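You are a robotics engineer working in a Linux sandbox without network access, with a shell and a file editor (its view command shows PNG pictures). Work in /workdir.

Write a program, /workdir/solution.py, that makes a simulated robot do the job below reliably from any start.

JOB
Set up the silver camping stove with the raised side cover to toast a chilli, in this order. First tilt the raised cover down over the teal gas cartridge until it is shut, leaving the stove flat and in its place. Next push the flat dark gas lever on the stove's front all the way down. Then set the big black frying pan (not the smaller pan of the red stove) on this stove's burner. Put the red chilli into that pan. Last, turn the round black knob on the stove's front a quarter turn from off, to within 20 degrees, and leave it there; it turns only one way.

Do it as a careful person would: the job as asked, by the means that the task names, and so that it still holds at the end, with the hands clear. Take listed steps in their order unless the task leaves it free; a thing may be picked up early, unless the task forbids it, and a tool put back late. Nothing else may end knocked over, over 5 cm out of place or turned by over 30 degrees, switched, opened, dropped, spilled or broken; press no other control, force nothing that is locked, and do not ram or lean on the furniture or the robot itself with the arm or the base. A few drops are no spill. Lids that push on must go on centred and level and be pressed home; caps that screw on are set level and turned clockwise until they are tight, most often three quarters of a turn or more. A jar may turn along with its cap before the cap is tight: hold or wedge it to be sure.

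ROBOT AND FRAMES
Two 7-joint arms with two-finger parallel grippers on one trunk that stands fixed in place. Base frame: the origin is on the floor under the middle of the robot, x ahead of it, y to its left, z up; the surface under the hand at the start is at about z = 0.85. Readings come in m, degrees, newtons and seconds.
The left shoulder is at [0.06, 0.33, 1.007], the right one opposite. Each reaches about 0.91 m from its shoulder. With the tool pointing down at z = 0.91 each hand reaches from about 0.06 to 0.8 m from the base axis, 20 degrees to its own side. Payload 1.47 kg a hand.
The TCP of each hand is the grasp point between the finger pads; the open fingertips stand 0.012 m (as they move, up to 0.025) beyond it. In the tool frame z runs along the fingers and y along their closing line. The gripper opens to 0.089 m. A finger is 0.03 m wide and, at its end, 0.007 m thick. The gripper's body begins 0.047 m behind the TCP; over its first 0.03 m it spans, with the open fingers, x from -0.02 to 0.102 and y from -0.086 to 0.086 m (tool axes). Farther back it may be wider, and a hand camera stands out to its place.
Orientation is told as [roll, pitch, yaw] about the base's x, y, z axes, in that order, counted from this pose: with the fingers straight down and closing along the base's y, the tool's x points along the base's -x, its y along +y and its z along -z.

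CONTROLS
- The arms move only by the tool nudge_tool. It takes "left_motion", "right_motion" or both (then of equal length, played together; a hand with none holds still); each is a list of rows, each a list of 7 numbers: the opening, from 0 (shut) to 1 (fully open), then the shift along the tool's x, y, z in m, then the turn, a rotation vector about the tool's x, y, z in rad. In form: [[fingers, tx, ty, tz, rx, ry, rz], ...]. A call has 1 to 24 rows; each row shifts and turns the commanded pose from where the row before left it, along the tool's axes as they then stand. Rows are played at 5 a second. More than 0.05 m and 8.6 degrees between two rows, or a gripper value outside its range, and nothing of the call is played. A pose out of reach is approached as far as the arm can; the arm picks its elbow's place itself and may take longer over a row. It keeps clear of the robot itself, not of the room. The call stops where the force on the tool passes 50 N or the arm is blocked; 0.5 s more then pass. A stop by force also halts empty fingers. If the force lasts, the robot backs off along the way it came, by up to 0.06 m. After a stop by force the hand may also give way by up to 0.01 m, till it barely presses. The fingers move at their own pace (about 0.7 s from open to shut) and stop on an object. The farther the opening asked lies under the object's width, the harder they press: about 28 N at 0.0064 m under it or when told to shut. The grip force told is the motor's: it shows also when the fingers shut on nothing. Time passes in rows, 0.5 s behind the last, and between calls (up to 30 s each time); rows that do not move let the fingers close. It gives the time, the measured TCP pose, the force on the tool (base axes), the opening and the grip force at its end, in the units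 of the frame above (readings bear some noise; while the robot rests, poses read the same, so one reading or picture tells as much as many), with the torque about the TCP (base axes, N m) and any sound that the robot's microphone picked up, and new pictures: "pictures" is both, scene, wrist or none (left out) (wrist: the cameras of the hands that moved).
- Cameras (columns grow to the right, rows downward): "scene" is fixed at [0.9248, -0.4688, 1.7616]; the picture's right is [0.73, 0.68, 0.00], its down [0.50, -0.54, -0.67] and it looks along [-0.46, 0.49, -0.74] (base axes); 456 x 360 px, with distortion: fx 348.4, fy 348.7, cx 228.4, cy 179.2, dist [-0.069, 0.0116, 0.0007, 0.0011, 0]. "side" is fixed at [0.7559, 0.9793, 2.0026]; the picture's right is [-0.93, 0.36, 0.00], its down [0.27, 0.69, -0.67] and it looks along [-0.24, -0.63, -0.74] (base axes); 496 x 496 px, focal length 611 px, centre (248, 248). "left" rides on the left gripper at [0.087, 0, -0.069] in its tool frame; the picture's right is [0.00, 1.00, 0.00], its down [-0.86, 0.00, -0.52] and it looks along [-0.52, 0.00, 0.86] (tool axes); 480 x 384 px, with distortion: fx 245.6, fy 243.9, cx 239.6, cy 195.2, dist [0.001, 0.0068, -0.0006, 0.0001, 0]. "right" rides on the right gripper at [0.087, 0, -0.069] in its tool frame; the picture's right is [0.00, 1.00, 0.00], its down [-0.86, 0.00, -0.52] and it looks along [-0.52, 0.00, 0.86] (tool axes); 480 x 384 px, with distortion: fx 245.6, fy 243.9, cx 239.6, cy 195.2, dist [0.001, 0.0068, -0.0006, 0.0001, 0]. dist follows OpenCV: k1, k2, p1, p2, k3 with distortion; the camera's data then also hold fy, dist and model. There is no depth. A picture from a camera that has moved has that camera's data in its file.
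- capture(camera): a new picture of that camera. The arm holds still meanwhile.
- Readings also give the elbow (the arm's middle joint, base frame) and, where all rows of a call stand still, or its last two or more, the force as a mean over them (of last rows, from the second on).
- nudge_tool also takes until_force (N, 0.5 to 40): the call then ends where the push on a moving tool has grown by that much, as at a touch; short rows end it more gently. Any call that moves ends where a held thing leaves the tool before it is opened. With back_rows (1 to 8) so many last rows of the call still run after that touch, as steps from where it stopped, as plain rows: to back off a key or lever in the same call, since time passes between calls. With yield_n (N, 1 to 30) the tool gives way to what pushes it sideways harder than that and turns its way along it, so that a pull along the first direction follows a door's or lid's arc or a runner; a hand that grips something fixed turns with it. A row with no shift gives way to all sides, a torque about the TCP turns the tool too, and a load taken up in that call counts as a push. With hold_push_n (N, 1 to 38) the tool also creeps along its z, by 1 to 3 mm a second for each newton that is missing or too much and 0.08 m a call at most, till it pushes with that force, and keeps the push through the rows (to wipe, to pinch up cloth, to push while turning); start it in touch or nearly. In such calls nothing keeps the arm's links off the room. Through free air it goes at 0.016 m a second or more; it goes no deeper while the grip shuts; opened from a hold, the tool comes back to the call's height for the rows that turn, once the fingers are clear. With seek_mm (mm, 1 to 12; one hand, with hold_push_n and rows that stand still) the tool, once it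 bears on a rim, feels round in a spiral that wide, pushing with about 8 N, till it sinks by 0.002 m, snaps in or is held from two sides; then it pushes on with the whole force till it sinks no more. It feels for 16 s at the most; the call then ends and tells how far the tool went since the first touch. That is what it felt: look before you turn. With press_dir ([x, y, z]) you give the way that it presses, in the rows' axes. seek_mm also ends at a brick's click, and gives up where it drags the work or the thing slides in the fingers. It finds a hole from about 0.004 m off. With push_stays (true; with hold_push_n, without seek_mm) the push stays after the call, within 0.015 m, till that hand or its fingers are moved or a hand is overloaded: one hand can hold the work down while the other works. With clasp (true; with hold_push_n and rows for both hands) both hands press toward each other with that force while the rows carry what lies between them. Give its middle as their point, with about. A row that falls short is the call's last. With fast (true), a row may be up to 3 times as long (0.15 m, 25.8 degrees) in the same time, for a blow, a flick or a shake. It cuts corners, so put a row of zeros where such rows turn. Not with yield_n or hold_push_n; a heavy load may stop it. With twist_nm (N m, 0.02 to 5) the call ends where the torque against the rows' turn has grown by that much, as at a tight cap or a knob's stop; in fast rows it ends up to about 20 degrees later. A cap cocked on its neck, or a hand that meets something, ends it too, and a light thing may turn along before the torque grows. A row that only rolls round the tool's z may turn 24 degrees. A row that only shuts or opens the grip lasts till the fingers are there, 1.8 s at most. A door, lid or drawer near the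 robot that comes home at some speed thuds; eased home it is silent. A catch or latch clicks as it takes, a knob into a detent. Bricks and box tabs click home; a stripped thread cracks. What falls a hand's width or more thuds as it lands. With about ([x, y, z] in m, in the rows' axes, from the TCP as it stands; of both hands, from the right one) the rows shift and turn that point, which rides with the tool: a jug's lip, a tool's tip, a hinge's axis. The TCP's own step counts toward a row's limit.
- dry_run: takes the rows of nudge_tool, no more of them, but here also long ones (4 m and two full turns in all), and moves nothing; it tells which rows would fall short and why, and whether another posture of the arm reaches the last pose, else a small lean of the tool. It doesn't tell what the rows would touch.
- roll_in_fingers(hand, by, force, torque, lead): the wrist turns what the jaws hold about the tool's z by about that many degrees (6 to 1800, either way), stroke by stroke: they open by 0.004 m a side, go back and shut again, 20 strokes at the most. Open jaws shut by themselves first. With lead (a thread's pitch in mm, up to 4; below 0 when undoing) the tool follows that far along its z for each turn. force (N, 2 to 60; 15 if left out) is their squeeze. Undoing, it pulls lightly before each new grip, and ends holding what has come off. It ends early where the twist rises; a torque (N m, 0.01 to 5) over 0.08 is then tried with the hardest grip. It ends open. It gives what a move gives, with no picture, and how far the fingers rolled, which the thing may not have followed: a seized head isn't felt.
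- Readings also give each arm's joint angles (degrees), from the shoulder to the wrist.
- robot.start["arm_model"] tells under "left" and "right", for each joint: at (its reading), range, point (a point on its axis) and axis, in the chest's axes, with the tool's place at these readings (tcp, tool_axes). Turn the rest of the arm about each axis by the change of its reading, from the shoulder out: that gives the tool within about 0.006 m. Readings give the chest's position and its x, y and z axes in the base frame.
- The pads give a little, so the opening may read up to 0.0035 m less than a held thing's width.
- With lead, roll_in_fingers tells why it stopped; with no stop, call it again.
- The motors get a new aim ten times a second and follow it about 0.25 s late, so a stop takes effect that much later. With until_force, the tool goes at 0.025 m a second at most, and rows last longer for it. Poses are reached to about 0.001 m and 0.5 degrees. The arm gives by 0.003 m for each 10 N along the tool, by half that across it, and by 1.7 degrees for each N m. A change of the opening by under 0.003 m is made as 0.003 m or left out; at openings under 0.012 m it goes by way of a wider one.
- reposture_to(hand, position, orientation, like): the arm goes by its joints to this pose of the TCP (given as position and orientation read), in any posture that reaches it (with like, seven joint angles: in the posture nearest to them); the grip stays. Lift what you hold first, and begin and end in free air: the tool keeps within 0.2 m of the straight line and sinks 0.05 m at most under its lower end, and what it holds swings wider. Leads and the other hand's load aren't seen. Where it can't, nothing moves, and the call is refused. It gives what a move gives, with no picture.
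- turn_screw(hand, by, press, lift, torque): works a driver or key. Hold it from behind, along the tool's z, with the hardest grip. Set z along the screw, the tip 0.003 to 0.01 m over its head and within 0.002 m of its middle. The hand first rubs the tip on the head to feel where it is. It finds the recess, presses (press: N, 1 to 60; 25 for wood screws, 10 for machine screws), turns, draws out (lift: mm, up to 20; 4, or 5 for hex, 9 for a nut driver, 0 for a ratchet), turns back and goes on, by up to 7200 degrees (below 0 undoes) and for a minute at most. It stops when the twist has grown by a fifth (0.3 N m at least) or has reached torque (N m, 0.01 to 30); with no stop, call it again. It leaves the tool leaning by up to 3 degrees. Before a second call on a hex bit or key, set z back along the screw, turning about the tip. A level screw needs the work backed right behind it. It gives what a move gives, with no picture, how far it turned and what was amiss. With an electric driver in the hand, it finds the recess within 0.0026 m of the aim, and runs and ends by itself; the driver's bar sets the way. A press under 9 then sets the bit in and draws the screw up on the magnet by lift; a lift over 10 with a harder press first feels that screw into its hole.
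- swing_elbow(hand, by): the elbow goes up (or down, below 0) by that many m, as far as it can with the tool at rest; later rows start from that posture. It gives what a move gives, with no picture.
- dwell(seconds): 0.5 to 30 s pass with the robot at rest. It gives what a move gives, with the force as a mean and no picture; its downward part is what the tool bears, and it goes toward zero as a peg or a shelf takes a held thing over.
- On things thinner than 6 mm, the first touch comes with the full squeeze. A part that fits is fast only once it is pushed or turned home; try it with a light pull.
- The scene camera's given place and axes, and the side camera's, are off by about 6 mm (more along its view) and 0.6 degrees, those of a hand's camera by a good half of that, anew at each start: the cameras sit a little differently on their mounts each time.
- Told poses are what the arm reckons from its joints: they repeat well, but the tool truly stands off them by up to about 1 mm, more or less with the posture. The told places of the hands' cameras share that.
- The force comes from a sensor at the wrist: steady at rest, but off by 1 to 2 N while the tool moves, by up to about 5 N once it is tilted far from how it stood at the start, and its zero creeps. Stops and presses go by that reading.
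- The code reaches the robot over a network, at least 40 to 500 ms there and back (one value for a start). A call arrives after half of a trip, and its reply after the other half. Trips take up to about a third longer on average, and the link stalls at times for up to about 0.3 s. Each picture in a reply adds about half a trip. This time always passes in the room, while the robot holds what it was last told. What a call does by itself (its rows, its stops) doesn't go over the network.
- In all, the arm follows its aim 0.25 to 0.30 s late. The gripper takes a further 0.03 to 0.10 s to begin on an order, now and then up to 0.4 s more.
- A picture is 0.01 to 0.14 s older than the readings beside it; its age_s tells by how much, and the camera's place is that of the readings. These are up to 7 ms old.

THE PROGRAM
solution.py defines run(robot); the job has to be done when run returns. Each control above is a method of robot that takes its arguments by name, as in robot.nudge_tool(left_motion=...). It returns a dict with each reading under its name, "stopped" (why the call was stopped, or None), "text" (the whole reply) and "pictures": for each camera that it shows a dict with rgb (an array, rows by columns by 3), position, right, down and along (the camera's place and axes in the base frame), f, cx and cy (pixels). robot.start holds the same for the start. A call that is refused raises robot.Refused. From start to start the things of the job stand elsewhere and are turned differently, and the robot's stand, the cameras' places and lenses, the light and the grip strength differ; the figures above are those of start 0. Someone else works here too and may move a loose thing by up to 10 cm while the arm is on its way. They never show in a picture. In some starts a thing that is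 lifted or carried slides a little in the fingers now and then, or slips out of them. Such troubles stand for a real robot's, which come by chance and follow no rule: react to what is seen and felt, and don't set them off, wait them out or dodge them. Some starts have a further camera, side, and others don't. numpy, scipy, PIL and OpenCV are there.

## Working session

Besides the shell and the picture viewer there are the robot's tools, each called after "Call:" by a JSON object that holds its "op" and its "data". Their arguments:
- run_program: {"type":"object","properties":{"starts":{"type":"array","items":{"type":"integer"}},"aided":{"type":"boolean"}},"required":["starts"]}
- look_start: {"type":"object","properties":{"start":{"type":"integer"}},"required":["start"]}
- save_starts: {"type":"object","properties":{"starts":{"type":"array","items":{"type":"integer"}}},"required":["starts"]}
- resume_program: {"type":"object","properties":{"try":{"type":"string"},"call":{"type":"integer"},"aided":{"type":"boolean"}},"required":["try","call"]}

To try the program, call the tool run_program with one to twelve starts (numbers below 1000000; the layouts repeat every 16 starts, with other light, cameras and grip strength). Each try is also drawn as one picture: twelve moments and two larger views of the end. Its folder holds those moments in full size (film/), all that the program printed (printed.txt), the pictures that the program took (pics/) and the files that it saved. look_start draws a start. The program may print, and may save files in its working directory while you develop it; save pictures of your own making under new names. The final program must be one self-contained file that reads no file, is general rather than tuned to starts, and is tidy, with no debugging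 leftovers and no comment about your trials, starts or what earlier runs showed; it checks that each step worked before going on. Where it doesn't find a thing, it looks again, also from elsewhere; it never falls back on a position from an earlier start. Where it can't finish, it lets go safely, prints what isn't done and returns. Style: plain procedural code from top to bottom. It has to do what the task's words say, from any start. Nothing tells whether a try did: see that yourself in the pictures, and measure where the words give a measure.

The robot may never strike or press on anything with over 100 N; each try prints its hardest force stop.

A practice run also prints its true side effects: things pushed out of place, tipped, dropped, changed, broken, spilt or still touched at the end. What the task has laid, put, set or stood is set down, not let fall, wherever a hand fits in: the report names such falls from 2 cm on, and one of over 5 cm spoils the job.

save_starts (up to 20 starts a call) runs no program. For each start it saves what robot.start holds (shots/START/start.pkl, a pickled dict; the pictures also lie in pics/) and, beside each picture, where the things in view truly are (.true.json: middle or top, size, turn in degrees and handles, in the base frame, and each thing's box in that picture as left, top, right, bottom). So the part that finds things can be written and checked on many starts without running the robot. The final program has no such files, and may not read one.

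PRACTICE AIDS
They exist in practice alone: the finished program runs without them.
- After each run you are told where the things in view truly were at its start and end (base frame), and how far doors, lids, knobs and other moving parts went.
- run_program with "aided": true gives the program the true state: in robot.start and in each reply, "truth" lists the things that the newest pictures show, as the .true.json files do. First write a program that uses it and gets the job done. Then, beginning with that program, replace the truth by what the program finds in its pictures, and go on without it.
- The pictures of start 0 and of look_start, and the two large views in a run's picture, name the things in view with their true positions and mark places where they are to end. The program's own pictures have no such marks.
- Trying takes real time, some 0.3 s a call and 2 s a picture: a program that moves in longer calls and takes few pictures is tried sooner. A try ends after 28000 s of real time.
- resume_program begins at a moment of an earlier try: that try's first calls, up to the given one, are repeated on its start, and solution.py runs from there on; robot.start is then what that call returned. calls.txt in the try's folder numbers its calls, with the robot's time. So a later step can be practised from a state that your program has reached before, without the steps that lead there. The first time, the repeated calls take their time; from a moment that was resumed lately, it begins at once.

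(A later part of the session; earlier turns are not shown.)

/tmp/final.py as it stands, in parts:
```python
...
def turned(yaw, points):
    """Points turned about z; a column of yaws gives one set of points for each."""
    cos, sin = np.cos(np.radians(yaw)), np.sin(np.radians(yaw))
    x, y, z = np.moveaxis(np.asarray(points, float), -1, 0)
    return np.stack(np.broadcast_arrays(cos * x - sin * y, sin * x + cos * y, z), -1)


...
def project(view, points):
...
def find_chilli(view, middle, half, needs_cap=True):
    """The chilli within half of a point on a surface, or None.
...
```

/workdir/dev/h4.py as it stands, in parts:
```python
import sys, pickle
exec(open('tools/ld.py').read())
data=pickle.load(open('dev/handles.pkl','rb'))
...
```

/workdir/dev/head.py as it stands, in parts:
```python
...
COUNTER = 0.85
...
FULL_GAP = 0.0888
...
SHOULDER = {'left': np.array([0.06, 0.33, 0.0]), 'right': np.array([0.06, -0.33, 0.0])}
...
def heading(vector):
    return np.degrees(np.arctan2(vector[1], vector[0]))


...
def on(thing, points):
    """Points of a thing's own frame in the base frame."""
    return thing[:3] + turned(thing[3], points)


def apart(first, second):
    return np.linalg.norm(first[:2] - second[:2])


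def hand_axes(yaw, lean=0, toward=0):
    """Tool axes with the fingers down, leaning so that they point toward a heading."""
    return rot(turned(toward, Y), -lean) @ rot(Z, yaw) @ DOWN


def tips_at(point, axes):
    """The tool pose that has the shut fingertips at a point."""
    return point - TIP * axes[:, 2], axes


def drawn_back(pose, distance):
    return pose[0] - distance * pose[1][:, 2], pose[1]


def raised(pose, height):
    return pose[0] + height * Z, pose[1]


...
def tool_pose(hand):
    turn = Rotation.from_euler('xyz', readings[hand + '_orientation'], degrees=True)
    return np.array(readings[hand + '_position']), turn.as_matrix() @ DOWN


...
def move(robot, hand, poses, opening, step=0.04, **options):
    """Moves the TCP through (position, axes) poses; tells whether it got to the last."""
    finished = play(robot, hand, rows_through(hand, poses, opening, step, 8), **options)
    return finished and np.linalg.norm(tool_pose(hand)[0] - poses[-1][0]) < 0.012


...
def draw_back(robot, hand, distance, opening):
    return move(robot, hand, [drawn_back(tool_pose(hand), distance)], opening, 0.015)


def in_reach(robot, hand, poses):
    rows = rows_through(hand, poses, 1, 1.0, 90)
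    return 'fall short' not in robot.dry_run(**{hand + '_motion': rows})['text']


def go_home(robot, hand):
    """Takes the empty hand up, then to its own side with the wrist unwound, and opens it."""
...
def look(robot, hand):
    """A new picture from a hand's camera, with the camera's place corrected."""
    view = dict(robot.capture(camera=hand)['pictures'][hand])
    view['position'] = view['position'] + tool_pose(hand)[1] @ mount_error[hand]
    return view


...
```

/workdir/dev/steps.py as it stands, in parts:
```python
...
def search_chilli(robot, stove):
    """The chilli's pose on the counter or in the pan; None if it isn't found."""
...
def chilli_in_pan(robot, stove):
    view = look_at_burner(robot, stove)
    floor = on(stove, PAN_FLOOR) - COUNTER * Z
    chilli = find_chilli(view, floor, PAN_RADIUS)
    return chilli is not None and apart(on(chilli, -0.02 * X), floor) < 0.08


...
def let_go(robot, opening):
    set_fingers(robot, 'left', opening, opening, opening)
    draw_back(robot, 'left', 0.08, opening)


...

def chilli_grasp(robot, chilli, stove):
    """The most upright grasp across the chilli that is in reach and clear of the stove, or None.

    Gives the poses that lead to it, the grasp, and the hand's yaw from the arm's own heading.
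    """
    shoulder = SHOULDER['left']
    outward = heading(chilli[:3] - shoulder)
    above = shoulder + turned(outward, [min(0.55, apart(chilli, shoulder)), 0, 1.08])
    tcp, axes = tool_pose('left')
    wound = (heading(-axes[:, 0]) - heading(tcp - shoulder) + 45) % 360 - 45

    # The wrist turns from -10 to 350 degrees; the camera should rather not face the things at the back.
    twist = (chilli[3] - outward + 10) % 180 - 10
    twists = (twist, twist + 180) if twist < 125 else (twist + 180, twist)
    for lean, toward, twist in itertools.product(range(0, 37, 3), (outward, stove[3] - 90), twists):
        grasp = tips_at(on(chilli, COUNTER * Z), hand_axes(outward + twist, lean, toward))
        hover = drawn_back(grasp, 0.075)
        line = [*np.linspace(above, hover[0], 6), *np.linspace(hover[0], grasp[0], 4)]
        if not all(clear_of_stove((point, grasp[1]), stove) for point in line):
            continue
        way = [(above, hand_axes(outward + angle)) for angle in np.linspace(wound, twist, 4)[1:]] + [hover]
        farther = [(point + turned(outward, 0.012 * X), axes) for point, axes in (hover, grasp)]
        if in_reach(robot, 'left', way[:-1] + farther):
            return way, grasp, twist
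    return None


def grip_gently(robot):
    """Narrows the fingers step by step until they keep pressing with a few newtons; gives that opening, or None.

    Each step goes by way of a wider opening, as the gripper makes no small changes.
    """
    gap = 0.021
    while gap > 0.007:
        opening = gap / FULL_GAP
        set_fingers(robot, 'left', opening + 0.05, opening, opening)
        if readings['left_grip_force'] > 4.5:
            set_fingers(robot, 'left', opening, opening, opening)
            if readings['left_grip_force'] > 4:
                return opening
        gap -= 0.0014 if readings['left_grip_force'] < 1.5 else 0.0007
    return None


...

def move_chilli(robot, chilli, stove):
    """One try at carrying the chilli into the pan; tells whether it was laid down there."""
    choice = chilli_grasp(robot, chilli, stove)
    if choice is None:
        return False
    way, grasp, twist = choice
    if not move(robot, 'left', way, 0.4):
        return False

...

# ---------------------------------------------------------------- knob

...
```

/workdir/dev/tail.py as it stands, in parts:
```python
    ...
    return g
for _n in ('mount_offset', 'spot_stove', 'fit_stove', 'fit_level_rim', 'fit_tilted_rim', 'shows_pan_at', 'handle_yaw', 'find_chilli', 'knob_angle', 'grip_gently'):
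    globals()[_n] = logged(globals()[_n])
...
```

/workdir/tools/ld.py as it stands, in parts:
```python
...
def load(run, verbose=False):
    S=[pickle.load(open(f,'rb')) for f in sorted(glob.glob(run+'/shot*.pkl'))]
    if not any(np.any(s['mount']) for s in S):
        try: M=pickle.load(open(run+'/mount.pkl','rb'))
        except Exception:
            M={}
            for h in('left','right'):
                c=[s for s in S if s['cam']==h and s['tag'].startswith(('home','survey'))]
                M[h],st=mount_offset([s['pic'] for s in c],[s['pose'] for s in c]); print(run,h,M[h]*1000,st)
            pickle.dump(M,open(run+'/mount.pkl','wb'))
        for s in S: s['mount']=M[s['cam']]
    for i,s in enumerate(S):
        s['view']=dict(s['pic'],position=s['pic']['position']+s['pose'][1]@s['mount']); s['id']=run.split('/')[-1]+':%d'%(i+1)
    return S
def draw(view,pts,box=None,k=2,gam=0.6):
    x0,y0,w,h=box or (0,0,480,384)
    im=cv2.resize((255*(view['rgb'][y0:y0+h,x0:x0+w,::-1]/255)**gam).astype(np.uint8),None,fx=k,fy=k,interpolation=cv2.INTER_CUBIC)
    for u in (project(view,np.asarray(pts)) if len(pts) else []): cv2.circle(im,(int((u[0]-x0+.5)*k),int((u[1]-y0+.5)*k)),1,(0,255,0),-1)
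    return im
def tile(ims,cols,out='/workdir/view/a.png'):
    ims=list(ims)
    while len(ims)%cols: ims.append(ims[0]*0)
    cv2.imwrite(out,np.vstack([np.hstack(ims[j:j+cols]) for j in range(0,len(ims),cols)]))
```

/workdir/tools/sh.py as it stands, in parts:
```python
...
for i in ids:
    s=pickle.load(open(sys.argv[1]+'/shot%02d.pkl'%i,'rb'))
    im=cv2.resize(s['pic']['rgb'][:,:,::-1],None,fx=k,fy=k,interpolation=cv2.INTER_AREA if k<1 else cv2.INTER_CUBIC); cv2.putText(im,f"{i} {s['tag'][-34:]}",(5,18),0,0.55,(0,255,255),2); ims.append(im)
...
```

```bash
cd /workdir; python3 tools/scan.py 'runs/023_*' | grep -v "= find_chilli None"
```

```text
023_start50 mount ['0.72', '0.79'] chilli searches 2 pan 2 knob ['0.0', '90.0'] grip (5.8, 6.5)
     chilli down at [0.4731, -0.0276, 0.9651] [3.2, -8.4, -62.2]
023_start52 mount ['0.83', '0.75'] chilli searches 1 pan 2 knob ['0.0', '90.0'] grip (6.8, 7.5)
023_start53 mount ['0.80', '0.85'] chilli searches 1 pan 2 knob ['0.0', '92.0'] grip (4.3, 5.3)
     pan down at [0.5095, -0.0055, 0.9727]
     chilli down at [0.6191, -0.0374, 0.9655] [-8.6, 2.5, 71.3]
023_start54 mount ['0.78', '0.80'] chilli searches 1 pan 2 knob ['0.0', '90.0'] grip (2.9, 5.1)
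023_start56 mount ['0.78', '0.74'] chilli searches 1 pan 2 knob ['2.0', '88.0'] grip (5.6, 6.4)
023_start57 mount ['0.75', '0.81'] chilli searches 1 pan 2 knob ['1.0', '90.0'] grip (5.3, 6.1)
     approach stop at [0.7965, 0.4488, 0.8792]
     chilli down at [0.606, -0.0768, 0.9664] [-9.0, 1.8, 65.1]
023_start59 mount ['0.80', '0.83'] chilli searches 1 pan 2 knob ['0.0', '90.0'] grip (4.8, 5.3)
     g/grip_gently/set_fingers 173.9 [0.7561, 0.5154, 0.8784] gap 0.0168 1.5 STOP stopped in row 3 (left hand): the held thing left the tool; the comman 
023_start60 mount ['0.77', '0.76'] chilli searches 1 pan 2 knob ['0.0', '90.0'] grip (3.6, 4.9)
023_start62 mount ['0.78', '0.85'] chilli searches 1 pan 2 knob ['0.0', '90.0'] grip (4.4, 5.0)
023_start63 mount ['0.84', '0.81'] chilli searches 1 pan 2 knob ['0.0', '94.0'] grip (4.2, 5.3)
023_start67 mount ['0.83', '0.87'] chilli searches 1 pan 4 knob ['0.0', '92.0'] grip (4.3, 5.2)
     move_pan/carry/move 71.4 [0.4186, 0.2571, 0.9643] gap 0.0 22.2 STOP stopped in row 7 (left hand): the held thing left the tool; the comman 
     pan down at [0.4186, 0.2571, 0.9643]
     pan down at [0.4108, -0.0553, 0.9718]
023_start71 mount ['0.81', '0.74'] chilli searches 5 pan 2 knob ['0.0', '96.0'] grip (6.6, 7.5)
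     approach stop at [0.7656, 0.4838, 0.886]
     = grip_gently None
     approach stop at [0.7648, 0.4826, 0.8859]
     = grip_gently None
     approach stop at [0.7666, 0.4814, 0.887]
     = grip_gently None
```

```bash
cd /workdir && awk '/search_chilli/{f=1} f' runs/023_start71/log.txt | grep -v 'strength\|go_home\|look_from' | grep -v 'grip_gently/set.* 0\.[0-9] q7' | cut -c1-170 | head -110
```

```text
  shot 15 search_chilli
  = find_chilli None
  = find_chilli [ 0.7368 0.4394 0. 268.1107]
put_chilli/move_chilli/move 109.0 [0.7368, 0.4389, 0.9513] [-0.1, -0.1, 87.9] F [-0.5, 0.4, 0.2] gap 0.0356 0.0 q7 -106.9  
  shot 16 put_chilli/move_chilli
  = find_chilli [ 0.7362 0.4384 0. 271.7864]
put_chilli/move_chilli/move 112.7 [0.7361, 0.4386, 0.908] [0.0, 0.0, 88.4] F [-0.4, 0.2, 0.5] gap 0.0356 0.1 q7 -107.2  
  shot 17 put_chilli/move_chilli
  = find_chilli [ 0.7611 0.4803 0. 274.6176]
  shot 18 search_chilli
  = find_chilli None
  = find_chilli [ 0.7733 0.4851 0. 310.5892]
put_chilli/move_chilli/move 131.1 [0.7582, 0.4831, 0.9479] [-8.0, 4.6, 130.8] F [-0.6, 0.2, 0.2] gap 0.0356 0.1 q7 -69.8  
  shot 19 put_chilli/move_chilli
  = find_chilli [ 0.7705 0.4852 0. 299.4326]
put_chilli/move_chilli/move 133.6 [0.7611, 0.4842, 0.9081] [-8.0, 4.1, 130.3] F [-0.4, 0.2, 0.5] gap 0.0356 0.2 q7 -70.7  
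  shot 20 put_chilli/move_chilli
  = find_chilli [ 0.7704 0.4851 0. 299.2716]
put_chilli/move_chilli/move 135.6 [0.7644, 0.4835, 0.8896] [-8.0, 4.1, 130.2] F [-0.4, 0.0, 0.5] gap 0.0356 0.0 q7 -70.7  
put_chilli/move_chilli/move 137.5 [0.7656, 0.4838, 0.886] [-8.3, 4.1, 130.3] F [-0.7, 0.0, 0.8] gap 0.0356 0.2 q7 -71.4 STOP stopped in row 6 (left hand): the force on th
put_chilli/move_chilli/move 138.4 [0.7647, 0.4838, 0.8877] [-7.8, 4.1, 130.3] F [-0.2, 0.2, 0.2] gap 0.0356 0.0 q7 -71.4  
  = grip_gently None
move_chilli/let_go/set_fingers 156.2 [0.7647, 0.484, 0.888] [-7.8, 4.4, 130.4] F [0.0, 0.2, 0.0] gap 0.0352 0.1 q7 -71.4  
let_go/draw_back/move 158.1 [0.7527, 0.4812, 0.9674] [-7.9, 4.4, 130.4] F [-0.3, 0.4, 0.0] gap 0.0352 0.0 q7 -70.0  
  shot 21 search_chilli
  = find_chilli None
  = find_chilli [ 0.7709 0.4835 0. 320.2566]
put_chilli/move_chilli/move 182.1 [0.7558, 0.481, 0.948] [6.9, -5.4, -39.8] F [0.0, 0.1, 0.5] gap 0.0356 0.0 q7 114.0  
  shot 22 put_chilli/move_chilli
  = find_chilli [ 0.7693 0.4838 0. 313.713 ]
put_chilli/move_chilli/move 184.7 [0.7603, 0.4817, 0.908] [7.4, -5.7, -40.4] F [-0.1, 0.3, 0.4] gap 0.0356 0.0 q7 112.0  
  shot 23 put_chilli/move_chilli
  = find_chilli [ 0.7717 0.4819 0. 316.5958]
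put_chilli/move_chilli/move 186.6 [0.7637, 0.483, 0.8884] [6.8, -5.4, -39.8] F [-0.4, 0.4, 0.1] gap 0.0356 0.1 q7 112.7  
put_chilli/move_chilli/move 188.1 [0.7648, 0.4826, 0.8859] [6.9, -5.5, -39.9] F [-0.2, -0.1, 1.0] gap 0.0356 0.1 q7 112.7 STOP stopped in row 4 (left hand): the force on 
put_chilli/move_chilli/move 189.0 [0.7648, 0.4829, 0.888] [6.9, -5.5, -39.8] F [0.0, 0.8, 0.1] gap 0.0356 0.1 q7 112.8  
  = grip_gently None
move_chilli/let_go/set_fingers 207.4 [0.7643, 0.4827, 0.8876] [6.9, -5.4, -39.9] F [0.0, 0.5, 0.1] gap 0.0352 0.2 q7 112.7  
let_go/draw_back/move 209.3 [0.7521, 0.4803, 0.9659] [6.9, -5.4, -39.8] F [-0.1, 0.3, -0.2] gap 0.0352 0.1 q7 114.6  
  shot 24 search_chilli
  = find_chilli None
  = find_chilli [ 0.7715 0.4811 0. 334.5365]
put_chilli/move_chilli/move 238.8 [0.761, 0.4778, 0.9473] [3.6, -4.5, -25.6] F [-0.3, 0.7, -0.6] gap 0.0356 0.1 q7 131.3  
  shot 25 put_chilli/move_chilli
  = find_chilli [ 0.7697 0.4825 0. 323.7195]
put_chilli/move_chilli/move 242.2 [0.7632, 0.4823, 0.9088] [3.3, -4.9, -25.5] F [0.2, 0.6, 0.2] gap 0.0356 0.1 q7 129.2  
  shot 26 put_chilli/move_chilli
  = find_chilli [ 0.7715 0.4817 0. 325.2688]
put_chilli/move_chilli/move 244.2 [0.7662, 0.4805, 0.8888] [3.9, -4.7, -25.6] F [0.0, 0.4, -0.1] gap 0.0356 0.0 q7 128.9  
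put_chilli/move_chilli/move 245.7 [0.7666, 0.4814, 0.887] [4.0, -4.7, -25.6] F [0.0, 0.5, 0.7] gap 0.0356 0.0 q7 128.9 STOP stopped in row 4 (left hand): the force on the
put_chilli/move_chilli/move 246.6 [0.7662, 0.4814, 0.8886] [3.9, -4.6, -25.6] F [0.0, 0.7, 0.1] gap 0.0356 0.1 q7 128.9  
  = grip_gently None
move_chilli/let_go/set_fingers 264.8 [0.7661, 0.4812, 0.8889] [3.7, -5.0, -25.6] F [0.2, 0.5, -0.2] gap 0.0356 0.0 q7 128.7  
let_go/draw_back/move 266.7 [0.7582, 0.4792, 0.9688] [3.8, -5.0, -25.6] F [0.3, 0.5, -0.4] gap 0.0356 0.0 q7 132.0  
  shot 27 search_chilli
  = find_chilli None
  = find_chilli [ 0.7718 0.4785 0. -11.1376]
put_chilli/move_chilli/move 289.7 [0.7606, 0.4764, 0.9475] [-2.5, 5.5, 168.8] F [0.3, 0.5, -0.3] gap 0.0356 0.1 q7 -30.7  
  shot 28 put_chilli/move_chilli
  = find_chilli [ 0.7694 0.4792 0. 335.1355]
put_chilli/move_chilli/move 293.1 [0.7637, 0.4781, 0.9098] [-2.5, 5.5, 168.8] F [0.1, 0.7, -0.2] gap 0.0356 0.1 q7 -31.7  
  shot 29 put_chilli/move_chilli
  = find_chilli [ 0.7683 0.4795 0. 334.2081]
put_chilli/move_chilli/move 295.0 [0.7651, 0.4783, 0.8898] [-2.5, 5.5, 168.8] F [0.0, 0.8, -0.4] gap 0.0356 0.1 q7 -32.0  
put_chilli/move_chilli/move 297.6 [0.7671, 0.4789, 0.8758] [-2.1, 5.1, 168.8] F [0.0, 0.6, 0.3] gap 0.0356 0.3 q7 -31.9 STOP stopped in row 10 (left hand): the force on t
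put_chilli/move_chilli/move 298.5 [0.7669, 0.479, 0.8778] [-2.2, 5.2, 168.8] F [0.5, 0.6, -0.4] gap 0.0356 0.0 q7 -31.9  
g/grip_gently/set_fingers 307.0 [0.7666, 0.4792, 0.8774] [-1.9, 5.4, 168.9] F [0.2, 0.4, -0.5] gap 0.0149 2.1 q7 -32.1  
g/grip_gently/set_fingers 309.2 [0.7666, 0.4792, 0.8774] [-1.9, 5.4, 168.9] F [0.1, 0.8, -0.2] gap 0.0144 3.3 q7 -32.1  
g/grip_gently/set_fingers 310.5 [0.7666, 0.4792, 0.8774] [-1.9, 5.4, 168.9] F [0.1, 0.3, -0.4] gap 0.0144 4.2 q7 -32.1  
g/grip_gently/set_fingers 312.0 [0.7666, 0.4792, 0.8774] [-1.9, 5.4, 168.9] F [0.2, 0.7, -0.4] gap 0.0144 7.6 q7 -32.1  
g/grip_gently/set_fingers 313.2 [0.7666, 0.4792, 0.8774] [-1.9, 5.4, 168.9] F [-0.1, 0.6, -0.2] gap 0.0144 7.3 q7 -32.1  
  = grip_gently 0.13400900900900908
move_chilli/carry/move 314.9 [0.7631, 0.4783, 0.9183] [-2.3, 5.1, 168.8] F [0.1, 0.7, -0.5] gap 0.0144 7.4 q7 -31.0  
move_chilli/carry/move 319.0 [0.6151, 0.1007, 1.0193] [-2.5, 5.0, 135.7] F [0.3, 0.9, -0.7] gap 0.0144 7.2 q7 -26.4  
move_chilli/carry/move 321.5 [0.5035, -0.075, 1.0206] [-2.1, 5.3, 115.5] F [0.2, 1.1, -0.3] gap 0.0144 6.8 q7 -25.1  
move_chilli/carry/move 322.6 [0.5033, -0.0751, 0.98] [-2.0, 5.2, 116.0] F [0.0, 1.1, -0.2] gap 0.0144 7.5 q7 -24.8  
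move_chilli/carry/move 324.9 [0.5037, -0.0749, 0.9621] [-2.0, 5.1, 115.7] F [-0.1, 1.1, 0.3] gap 0.0144 6.6 q7 -25.3 STOP stopped in row 8 (left hand): the force on the t
carry/let_go/set_fingers 326.3 [0.5037, -0.0749, 0.9621] [-2.0, 5.1, 115.7] F [0.2, 1.0, -0.3] gap 0.0356 0.0 q7 -25.3  
let_go/draw_back/move 328.4 [0.4981, -0.0697, 1.042] [-2.0, 5.2, 115.7] F [0.1, 0.9, -0.6] gap 0.0356 0.1 q7 -24.5  
  shot 30 check_stove
  = fit_stove [ 0.5002 -0.0924 0. -2.8017]
  shot 31 look_at_burner
  = find_chilli [ 0.502 -0.0748 0.085 293.8088]
  shot 32 check_stove
  = fit_stove [ 0.5002 -0.0924 0. -2.8017]
  shot 33 turn_knob
  = knob_angle 0.0
turn_knob/move 349.7 [0.331, -0.2252, 0.9599] [0.2, 0.1, -2.5] F [-0.2, -0.2, -0.2] gap 0.0 22.1 q7 -150.6  
turn_knob/move 353.8 [0.3336, -0.201, 0.9188] [-0.4, -0.1, -3.0] F [-0.3, -0.6, -0.1] gap 0.0 22.8 q7 -147.0  
turn_knob/move 356.8 [0.3331, -0.2001, 0.913] [0.4, -0.3, -3.1] F [0.2, -0.2, 0.4] gap 0.0 22.3 q7 -147.3 STOP stopped in row 10 (right hand): the force on the tool chang
turn_knob/draw_back/move 359.3 [0.3324, -0.2011, 1.0425] [0.5, -0.3, -3.0] F [0.0, 0.0, -0.5] gap 0.0 22.8 q7 -147.2  
  shot 34 check_stove
  = fit_stove [ 0.4999 -0.0924 0. -2.6517]
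  shot 35 turn_knob
  = knob_angle 96.0
```

```bash
cd /workdir && cat > dev/v71.py <<'EOF'
import sys
exec(open('tools/ld.py').read())
S=load('runs/023_start71')
ims=[]
for i in (15,16,17,18,19,20,22,23,25,26,28,29):
    s=S[i-1]; v=s['view']
    u=project(v,np.array([0.765,0.48,0.858])).astype(int)
    w=120 if i in(15,18) else 200
    x0=int(np.clip(u[0]-w//2,0,480-w)); y0=int(np.clip(u[1]-w//2,0,384-w))
    im=draw(v,[],(x0,y0,w,w),k=400/w,gam=0.8); cv2.putText(im,str(i),(5,20),0,0.7,(0,255,255),2); ims.append(im)
tile(ims,4)
EOF
python3 dev/v71.py
```

```text
(no output)
```

View /workdir/view/a.png

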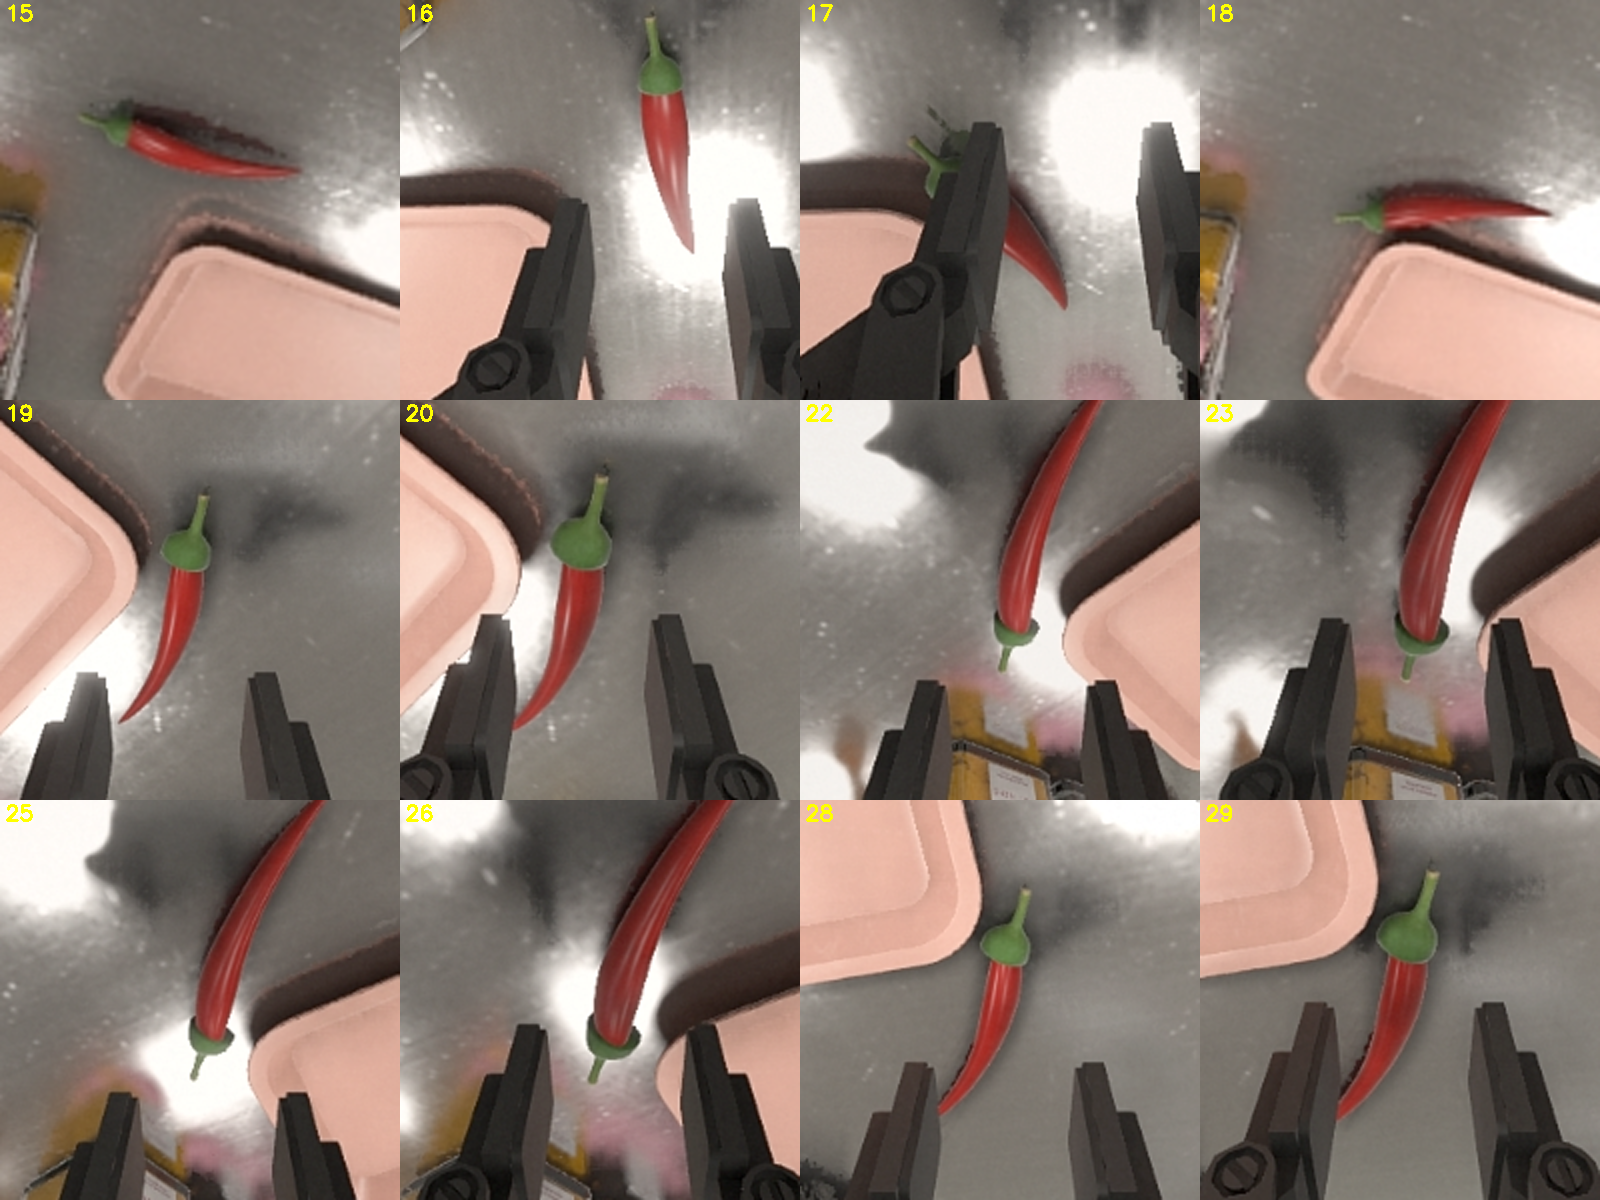

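```bash
cd /workdir
cat > dev/v16.py <<'EOF'
import sys
exec(open('tools/ld.py').read())
import re
by={}
for run in sorted(glob.glob('runs/02[03]_*')):
    by.setdefault(int(run.split('start')[1])%16,run)
ims=[]
for k in range(16):
    run=by[k]
    L=open(run+'/log.txt').read()
    n=int(re.search(r'shot (\d+) search_chilli',L).group(1))
    s=pickle.load(open(run+'/shot%02d.pkl'%n,'rb')); v=dict(s['pic'],position=s['pic']['position']+s['pose'][1]@s['mount'])
    c=find_chilli(v,np.array([0.68,0.46,0]),0.28)
    ring=c[:3]+[0,0,0.855]+turned(np.arange(0,360,4.),[0.1,0,0])
    im=draw(v,ring,(40,60,400,324),k=1,gam=0.8); cv2.putText(im,'%d (%.2f %.2f)'%(k,c[0],c[1]),(5,20),0,0.6,(0,255,255),2); ims.append(im)
tile(ims,4)
EOF
python3 dev/v16.py
```

```text
Traceback (most recent call last):
  File "/workdir/dev/v16.py", line 14, in <module>
    ring=c[:3]+[0,0,0.855]+turned(np.arange(0,360,4.),[0.1,0,0])
         ~^^^^
TypeError: 'NoneType' object is not subscriptable
```

View /workdir/view/a.png

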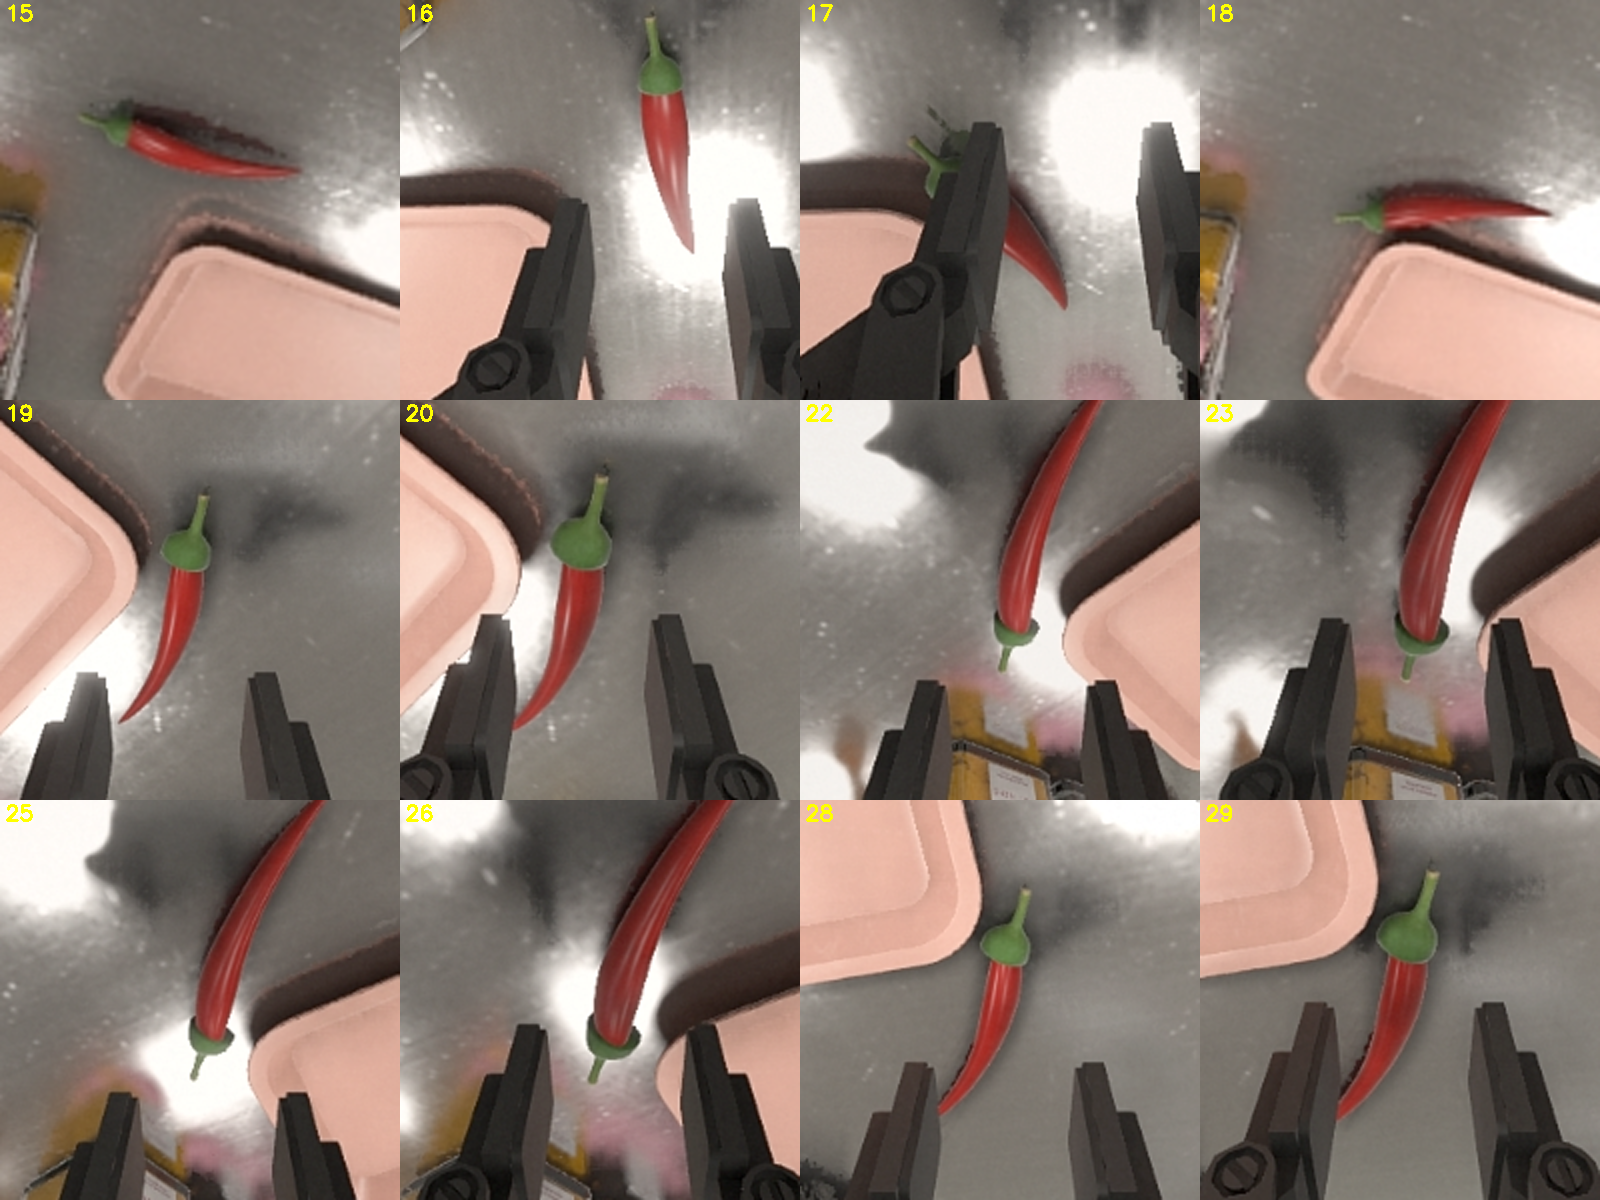

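```bash
cd /workdir && python3 - <<'EOF'
s=open('dev/v16.py').read()
s=s.replace("    c=find_chilli(v,np.array([0.68,0.46,0]),0.28)\n","    c=np.array(re.search(r'find_chilli \\[(.*?)\\]',L).group(1).split(),float)\n")
open('dev/v16.py','w').write(s)
EOF
python3 dev/v16.py; grep -n -A3 'shot.*search_chilli' runs/023_start50/log.txt | cut -c1-120
```

```text
71:  shot 15 search_chilli
72-  = find_chilli None
73-  = find_chilli None
74-search_chilli/look_from/move 99.2 [0.5872, 0.2277, 1.1317] [0.2, -0.2, 5.1] F [0.0, 0.4, 0.3] gap 0.0889 0.1 q7 -165.
75:  shot 16 search_chilli
76-  = find_chilli None
77-  = find_chilli [ 0.8065 0.3409 0. 338.833 ]
78-put_chilli/move_chilli/move 114.9 [0.79, 0.3362, 0.9501] [3.0, -8.6, -21.7] F [-0.1, -0.4, 1.1] gap 0.0356 0.7 q7 147
```

View /workdir/view/a.png

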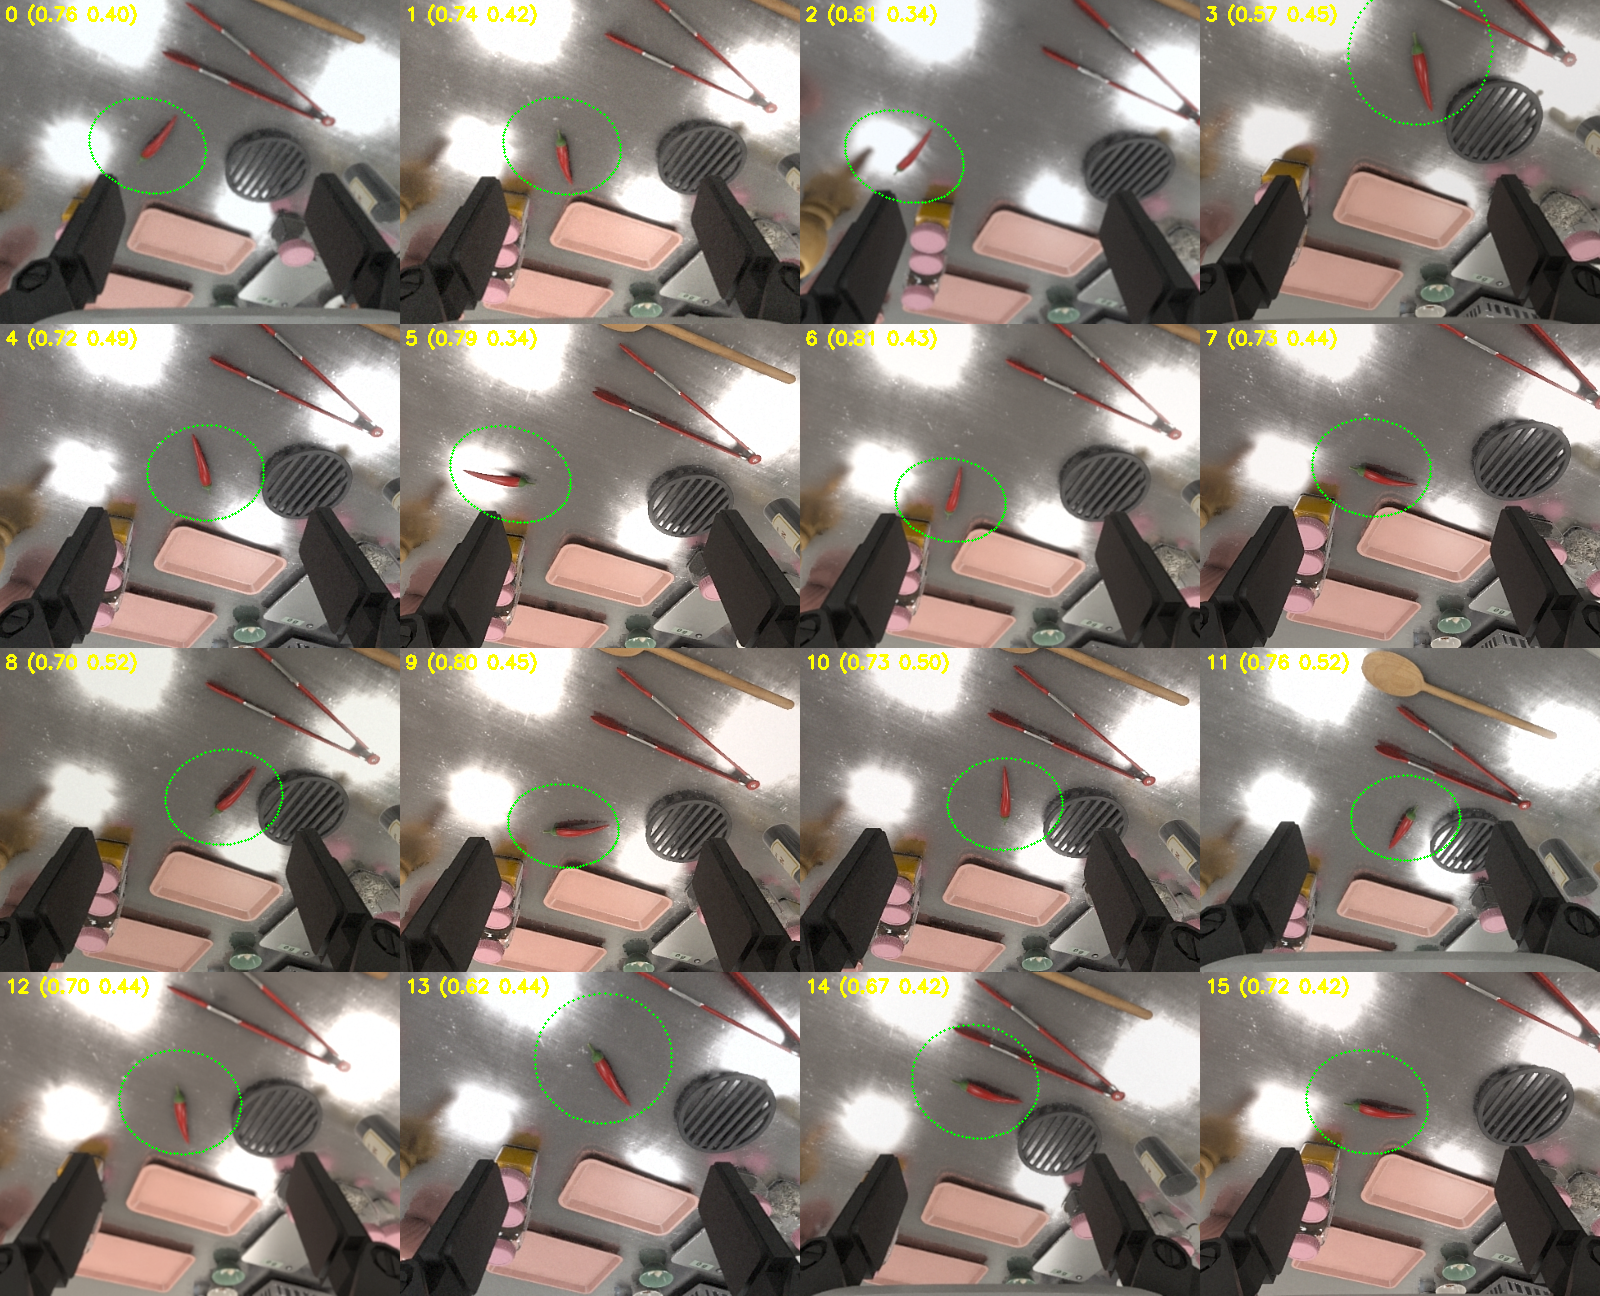

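```bash
cd /workdir && python3 - <<'EOF'
import glob,pickle,re,numpy as np
names={}
for f in sorted(glob.glob('runs/021_start[25]/shot1[5-9].pkl')):
    s=pickle.load(open(f,'rb'))
    for k,t in s['truth'].items(): names[(f.split('/')[1],k)]=t
for (r,k),t in names.items():
    c=t.get('centre') or t.get('top')
    if c and c[1]>0.1 and 'stove' not in k: print(r,k,c,t.get('size'),t.get('foot_top_z'),t.get('yaw'))
for run in sorted(glob.glob('runs/01[3-6]_*')+glob.glob('runs/02[03]_*')):
    try: L=open(run+'/log.txt').read()
    except: continue
    P=[np.array(m.split(),float) for m in re.findall(r'search_chilli\n(?:  = find_chilli None\n)?  = find_chilli \[(.*?)\]',L)]
    if len(P)>1: print(run,[np.round(p[[0,1,3]],3).tolist() for p in P[:2]],round(np.linalg.norm(P[0][:2]-P[1][:2]),3))
EOF
```

```text
021_start2 chilli [0.713, 0.337, 0.859] [0.123, 0.018, 0.02] [0.843, 0.875] -21.0
021_start2 wooden spoon [0.43, 0.55, 0.858] [0.299, 0.048, 0.016] [0.85, 0.866] -85.0
021_start2 garlic clove [0.719, 0.152, 0.856] [0.022, 0.014, 0.012] [0.85, 0.862] -130.0
021_start2 pot lid [0.808, 0.106, 0.958] [0.058, 0.058, 0.018] [0.949, 0.967] 180.0
021_start2 tongs [0.534, 0.593, 0.865] [0.269, 0.045, 0.03] [0.85, 0.88] -95.0
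021_start2 lidded pot [0.808, 0.106, 0.902] [0.098, 0.098, 0.104] [0.85, 0.954] -140.0
021_start2 trivet [0.66, 0.7, 0.859] [0.15, 0.15, 0.018] [0.85, 0.868] 180.0
021_start2 jar lid [0.978, 0.444, 0.915] [0.064, 0.064, 0.018] [0.906, 0.923] -168.0
021_start2 turmeric jar [0.908, 0.428, 0.885] [0.066, 0.066, 0.07] [0.85, 0.92] -168.0
021_start2 clove jar [0.978, 0.444, 0.885] [0.066, 0.066, 0.07] [0.85, 0.92] -168.0
021_start2 pestle [1.0, 0.215, 0.962] [0.04, 0.039, 0.173] [0.887, 1.036] -164.0
021_start2 mortar [1.029, 0.205, 0.9] [0.116, 0.116, 0.1] [0.85, 0.95] 180.0
021_start5 wooden spoon [0.48, 0.5, 0.858] [0.299, 0.048, 0.016] [0.85, 0.866] -85.0
021_start5 garlic clove [0.769, 0.102, 0.856] [0.022, 0.014, 0.012] [0.85, 0.862] -130.0
021_start5 tongs [0.584, 0.542, 0.865] [0.269, 0.045, 0.03] [0.85, 0.88] -95.0
021_start5 trivet [0.71, 0.65, 0.859] [0.15, 0.15, 0.018] [0.85, 0.868] 180.0
021_start5 turmeric jar [0.958, 0.378, 0.885] [0.066, 0.066, 0.07] [0.85, 0.92] -168.0
021_start5 bottle cap [0.65, 0.81, 1.023] [0.032, 0.032, 0.016] [1.015, 1.031] 90.0
021_start5 jar lid [0.958, 0.378, 0.915] [0.064, 0.064, 0.018] [0.906, 0.923] -168.0
021_start5 clove jar [1.028, 0.394, 0.885] [0.066, 0.066, 0.07] [0.85, 0.92] -168.0
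runs/014_start3 [[0.569, 0.449, 218.508], [0.56, 0.394, 214.761]] 0.056
runs/015_start23 [[0.736, 0.439, 261.443], [0.419, 0.321, 158.621]] 0.338
runs/016_start19 [[0.57, 0.449, 217.528], [0.582, 0.396, 215.304]] 0.054
runs/023_start71 [[0.737, 0.439, 268.111], [0.773, 0.485, 310.589]] 0.058
```

```bash
cd /workdir && cp dev/steps.py dev/steps2.py && python3 - <<'EOF'
s=open('dev/steps.py').read()
def rep(a,b):
    global s
    assert s.count(a)==1,a
    s=s.replace(a,b)
rep('''def chilli_grasp(robot, chilli, stove):
    """The most upright''','''def round_chilli(chilli, axes, along=0):
    """The tool pose whose fingers pass either side of the chilli and end on what it lies on."""
    return tips_at(on(chilli, [along, 0, COUNTER + 0.008]) - 0.008 * axes[:, 2] / axes[2, 2], axes)


def chilli_grasp(robot, chilli, stove, least_lean):
    """The most upright''')
rep("itertools.product(range(0, 37, 3), (outward","itertools.product(range(least_lean, 37, 3), (outward")
rep("grasp = tips_at(on(chilli, COUNTER * Z), hand_axes(outward + twist, lean, toward))","grasp = round_chilli(chilli, hand_axes(outward + twist, lean, toward))")
rep('''def grip_gently(robot):
    """Narrows''','''def straddle(robot, chilli, axes):
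    """Lowers the fingers round the chilli until they feel what it lies on; gives their opening, or None.

    Where one lands on something beside the chilli, they try again narrower and elsewhere along it.
    """
    for along, opening in ((0, 0.4), (0, 0.27), (-0.012, 0.23), (-0.024, 0.21), (0.011, 0.27)):
        grasp = round_chilli(chilli, axes, along)
        move(robot, 'left', [drawn_back(grasp, 0.035)], opening, 0.01)
        move(robot, 'left', [drawn_back(grasp, -0.005)], opening, 0.002, until_force=4)
        lowest_corner = 0.016 * abs(axes[2, 0]) + (opening * FULL_GAP / 2 + 0.007) * abs(axes[2, 1])
        if tool_pose('left')[0][2] - lowest_corner < grasp[0][2] + 0.004:
            move(robot, 'left', [raised(tool_pose('left'), 0.002)], opening)
            return opening
    draw_back(robot, 'left', 0.08, opening)
    return None


def grip_gently(robot, widest):
    """Narrows''')
rep("    gap = 0.021\n","    gap = min(0.021, (widest - 0.05) * FULL_GAP)\n")
a=s.index('def move_chilli'); b=s.index('# ---------------------------------------------------------------- knob')
s=s[:a]+'''def seen_again(robot, chilli):
    """The chilli's pose from close by; None if it no longer lies there."""
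    seen = find_chilli(look(robot, 'left'), chilli, 0.03, needs_cap=False)
    if seen is None or apart(seen, chilli) > 0.02 or np.cos(np.radians(seen[3] - chilli[3])) < 0.93:
        return None
    return seen


def move_chilli(robot, chilli, stove, least_lean):
    """One try at carrying the chilli into the pan; tells whether it was laid down there."""
    choice = chilli_grasp(robot, chilli, stove, least_lean)
    if choice is None:
        return False
    way, axes, twist = choice
    chilli = seen_again(robot, chilli) if move(robot, 'left', way, 0.4) else None
    if chilli is None:
        return False
    lowered = move(robot, 'left', [drawn_back(round_chilli(chilli, axes), 0.035)], 0.4, 0.01, until_force=5)
    seen = seen_again(robot, chilli) if lowered else None
    if seen is None:
        draw_back(robot, 'left', 0.04, 0.4)
        return False
    across = turned(chilli[3], Y)
    chilli[:3] += across * (across @ (seen[:3] - chilli[:3]))

    widest = straddle(robot, chilli, axes)
    if widest is None:
        return False
    grasp = tool_pose('left')
    opening = grip_gently(robot, widest)
    if opening is None:
        let_go(robot, widest)
        return False
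    way = [raised(grasp, -0.004), drawn_back(grasp, 0.04)] + way_into_pan(robot, chilli, grasp, twist, stove)
    return carry(robot, way, opening, 3.5, widest)


def put_chilli(robot, stove):
    """Lays the chilli in the pan; finds it again if it is moved or slips out of the fingers.

    In later tries the hand leans more, which keeps its body away from whatever stands behind the chilli.
    """
    for least_lean in (0, 0, 0, 12, 12, 21, 21):
        chilli = search_chilli(robot, stove)
        if chilli is None:
            break
        if move_chilli(robot, chilli, stove, least_lean) and chilli_in_pan(robot, stove):
            return True
        go_home(robot, 'left')
    return chilli_in_pan(robot, stove)


'''+s[b:]
rep("Gives the poses that lead to it, the grasp, and the hand's yaw from the arm's own heading.","Gives the poses that lead to it, the tool's axes there, and the hand's yaw from the arm's own heading.")
rep("            return way, grasp, twist\n","            return way, grasp[1], twist\n")
open('dev/steps.py','w').write(s)
EOF
cat > dev/placetest.py <<'EOF'
# ---- development only: first lays the chilli beside an obstacle
TARGETS = {3596: (0.66, 0.555, 180), 3571: (0.835, 0.41, -70), 3585: (0.79, 0.37, -80), 3765: (0.587, 0.44, -90)}
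_run = run; _way = way_into_pan; _carry = carry; STATE = []
def turn_knob(robot, stove): return False
def way_into_pan(robot, chilli, grasp, twist, stove):
    if STATE or TARGET is None: return _way(robot, chilli, grasp, twist, stove)
    STATE.append(1)
    x, y, yaw = TARGET; d = (yaw - chilli[3] + 180) % 360 - 180
    outward = heading(np.array([x, y, 0]) - SHOULDER['left']); yaw0 = heading(-grasp[1][:, 0])
    for lean in range(0, 30, 3):
        axes = hand_axes(yaw0 + d, lean, outward); place = tips_at(np.array([x, y, COUNTER + 0.002]), axes)
        if in_reach(robot, 'left', [drawn_back(place, 0.05), place]): break
    print('placing with lean', lean)
    return [drawn_back(place, 0.05), drawn_back(place, 0.02), raised(place, -0.004)]
def carry(robot, way, opening, force, release):
    if len(STATE) == 1:
        STATE.append(2); _carry(robot, way, opening, force, opening + 0.09); return False
    return _carry(robot, way, opening, force, release)
def run(robot):
    global TARGET
    TARGET = TARGETS.get(int(round(robot.start['left_position'][0] * 1e4))); print('target', TARGET)
    _run(robot)
EOF
sed -i "s/'knob_angle', 'grip_gently')/'knob_angle', 'grip_gently', 'straddle')/" dev/tail.py
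cat dev/head.py dev/see.py dev/steps.py dev/tail.py dev/placetest.py > solution.py
```

```text
(no output)
```

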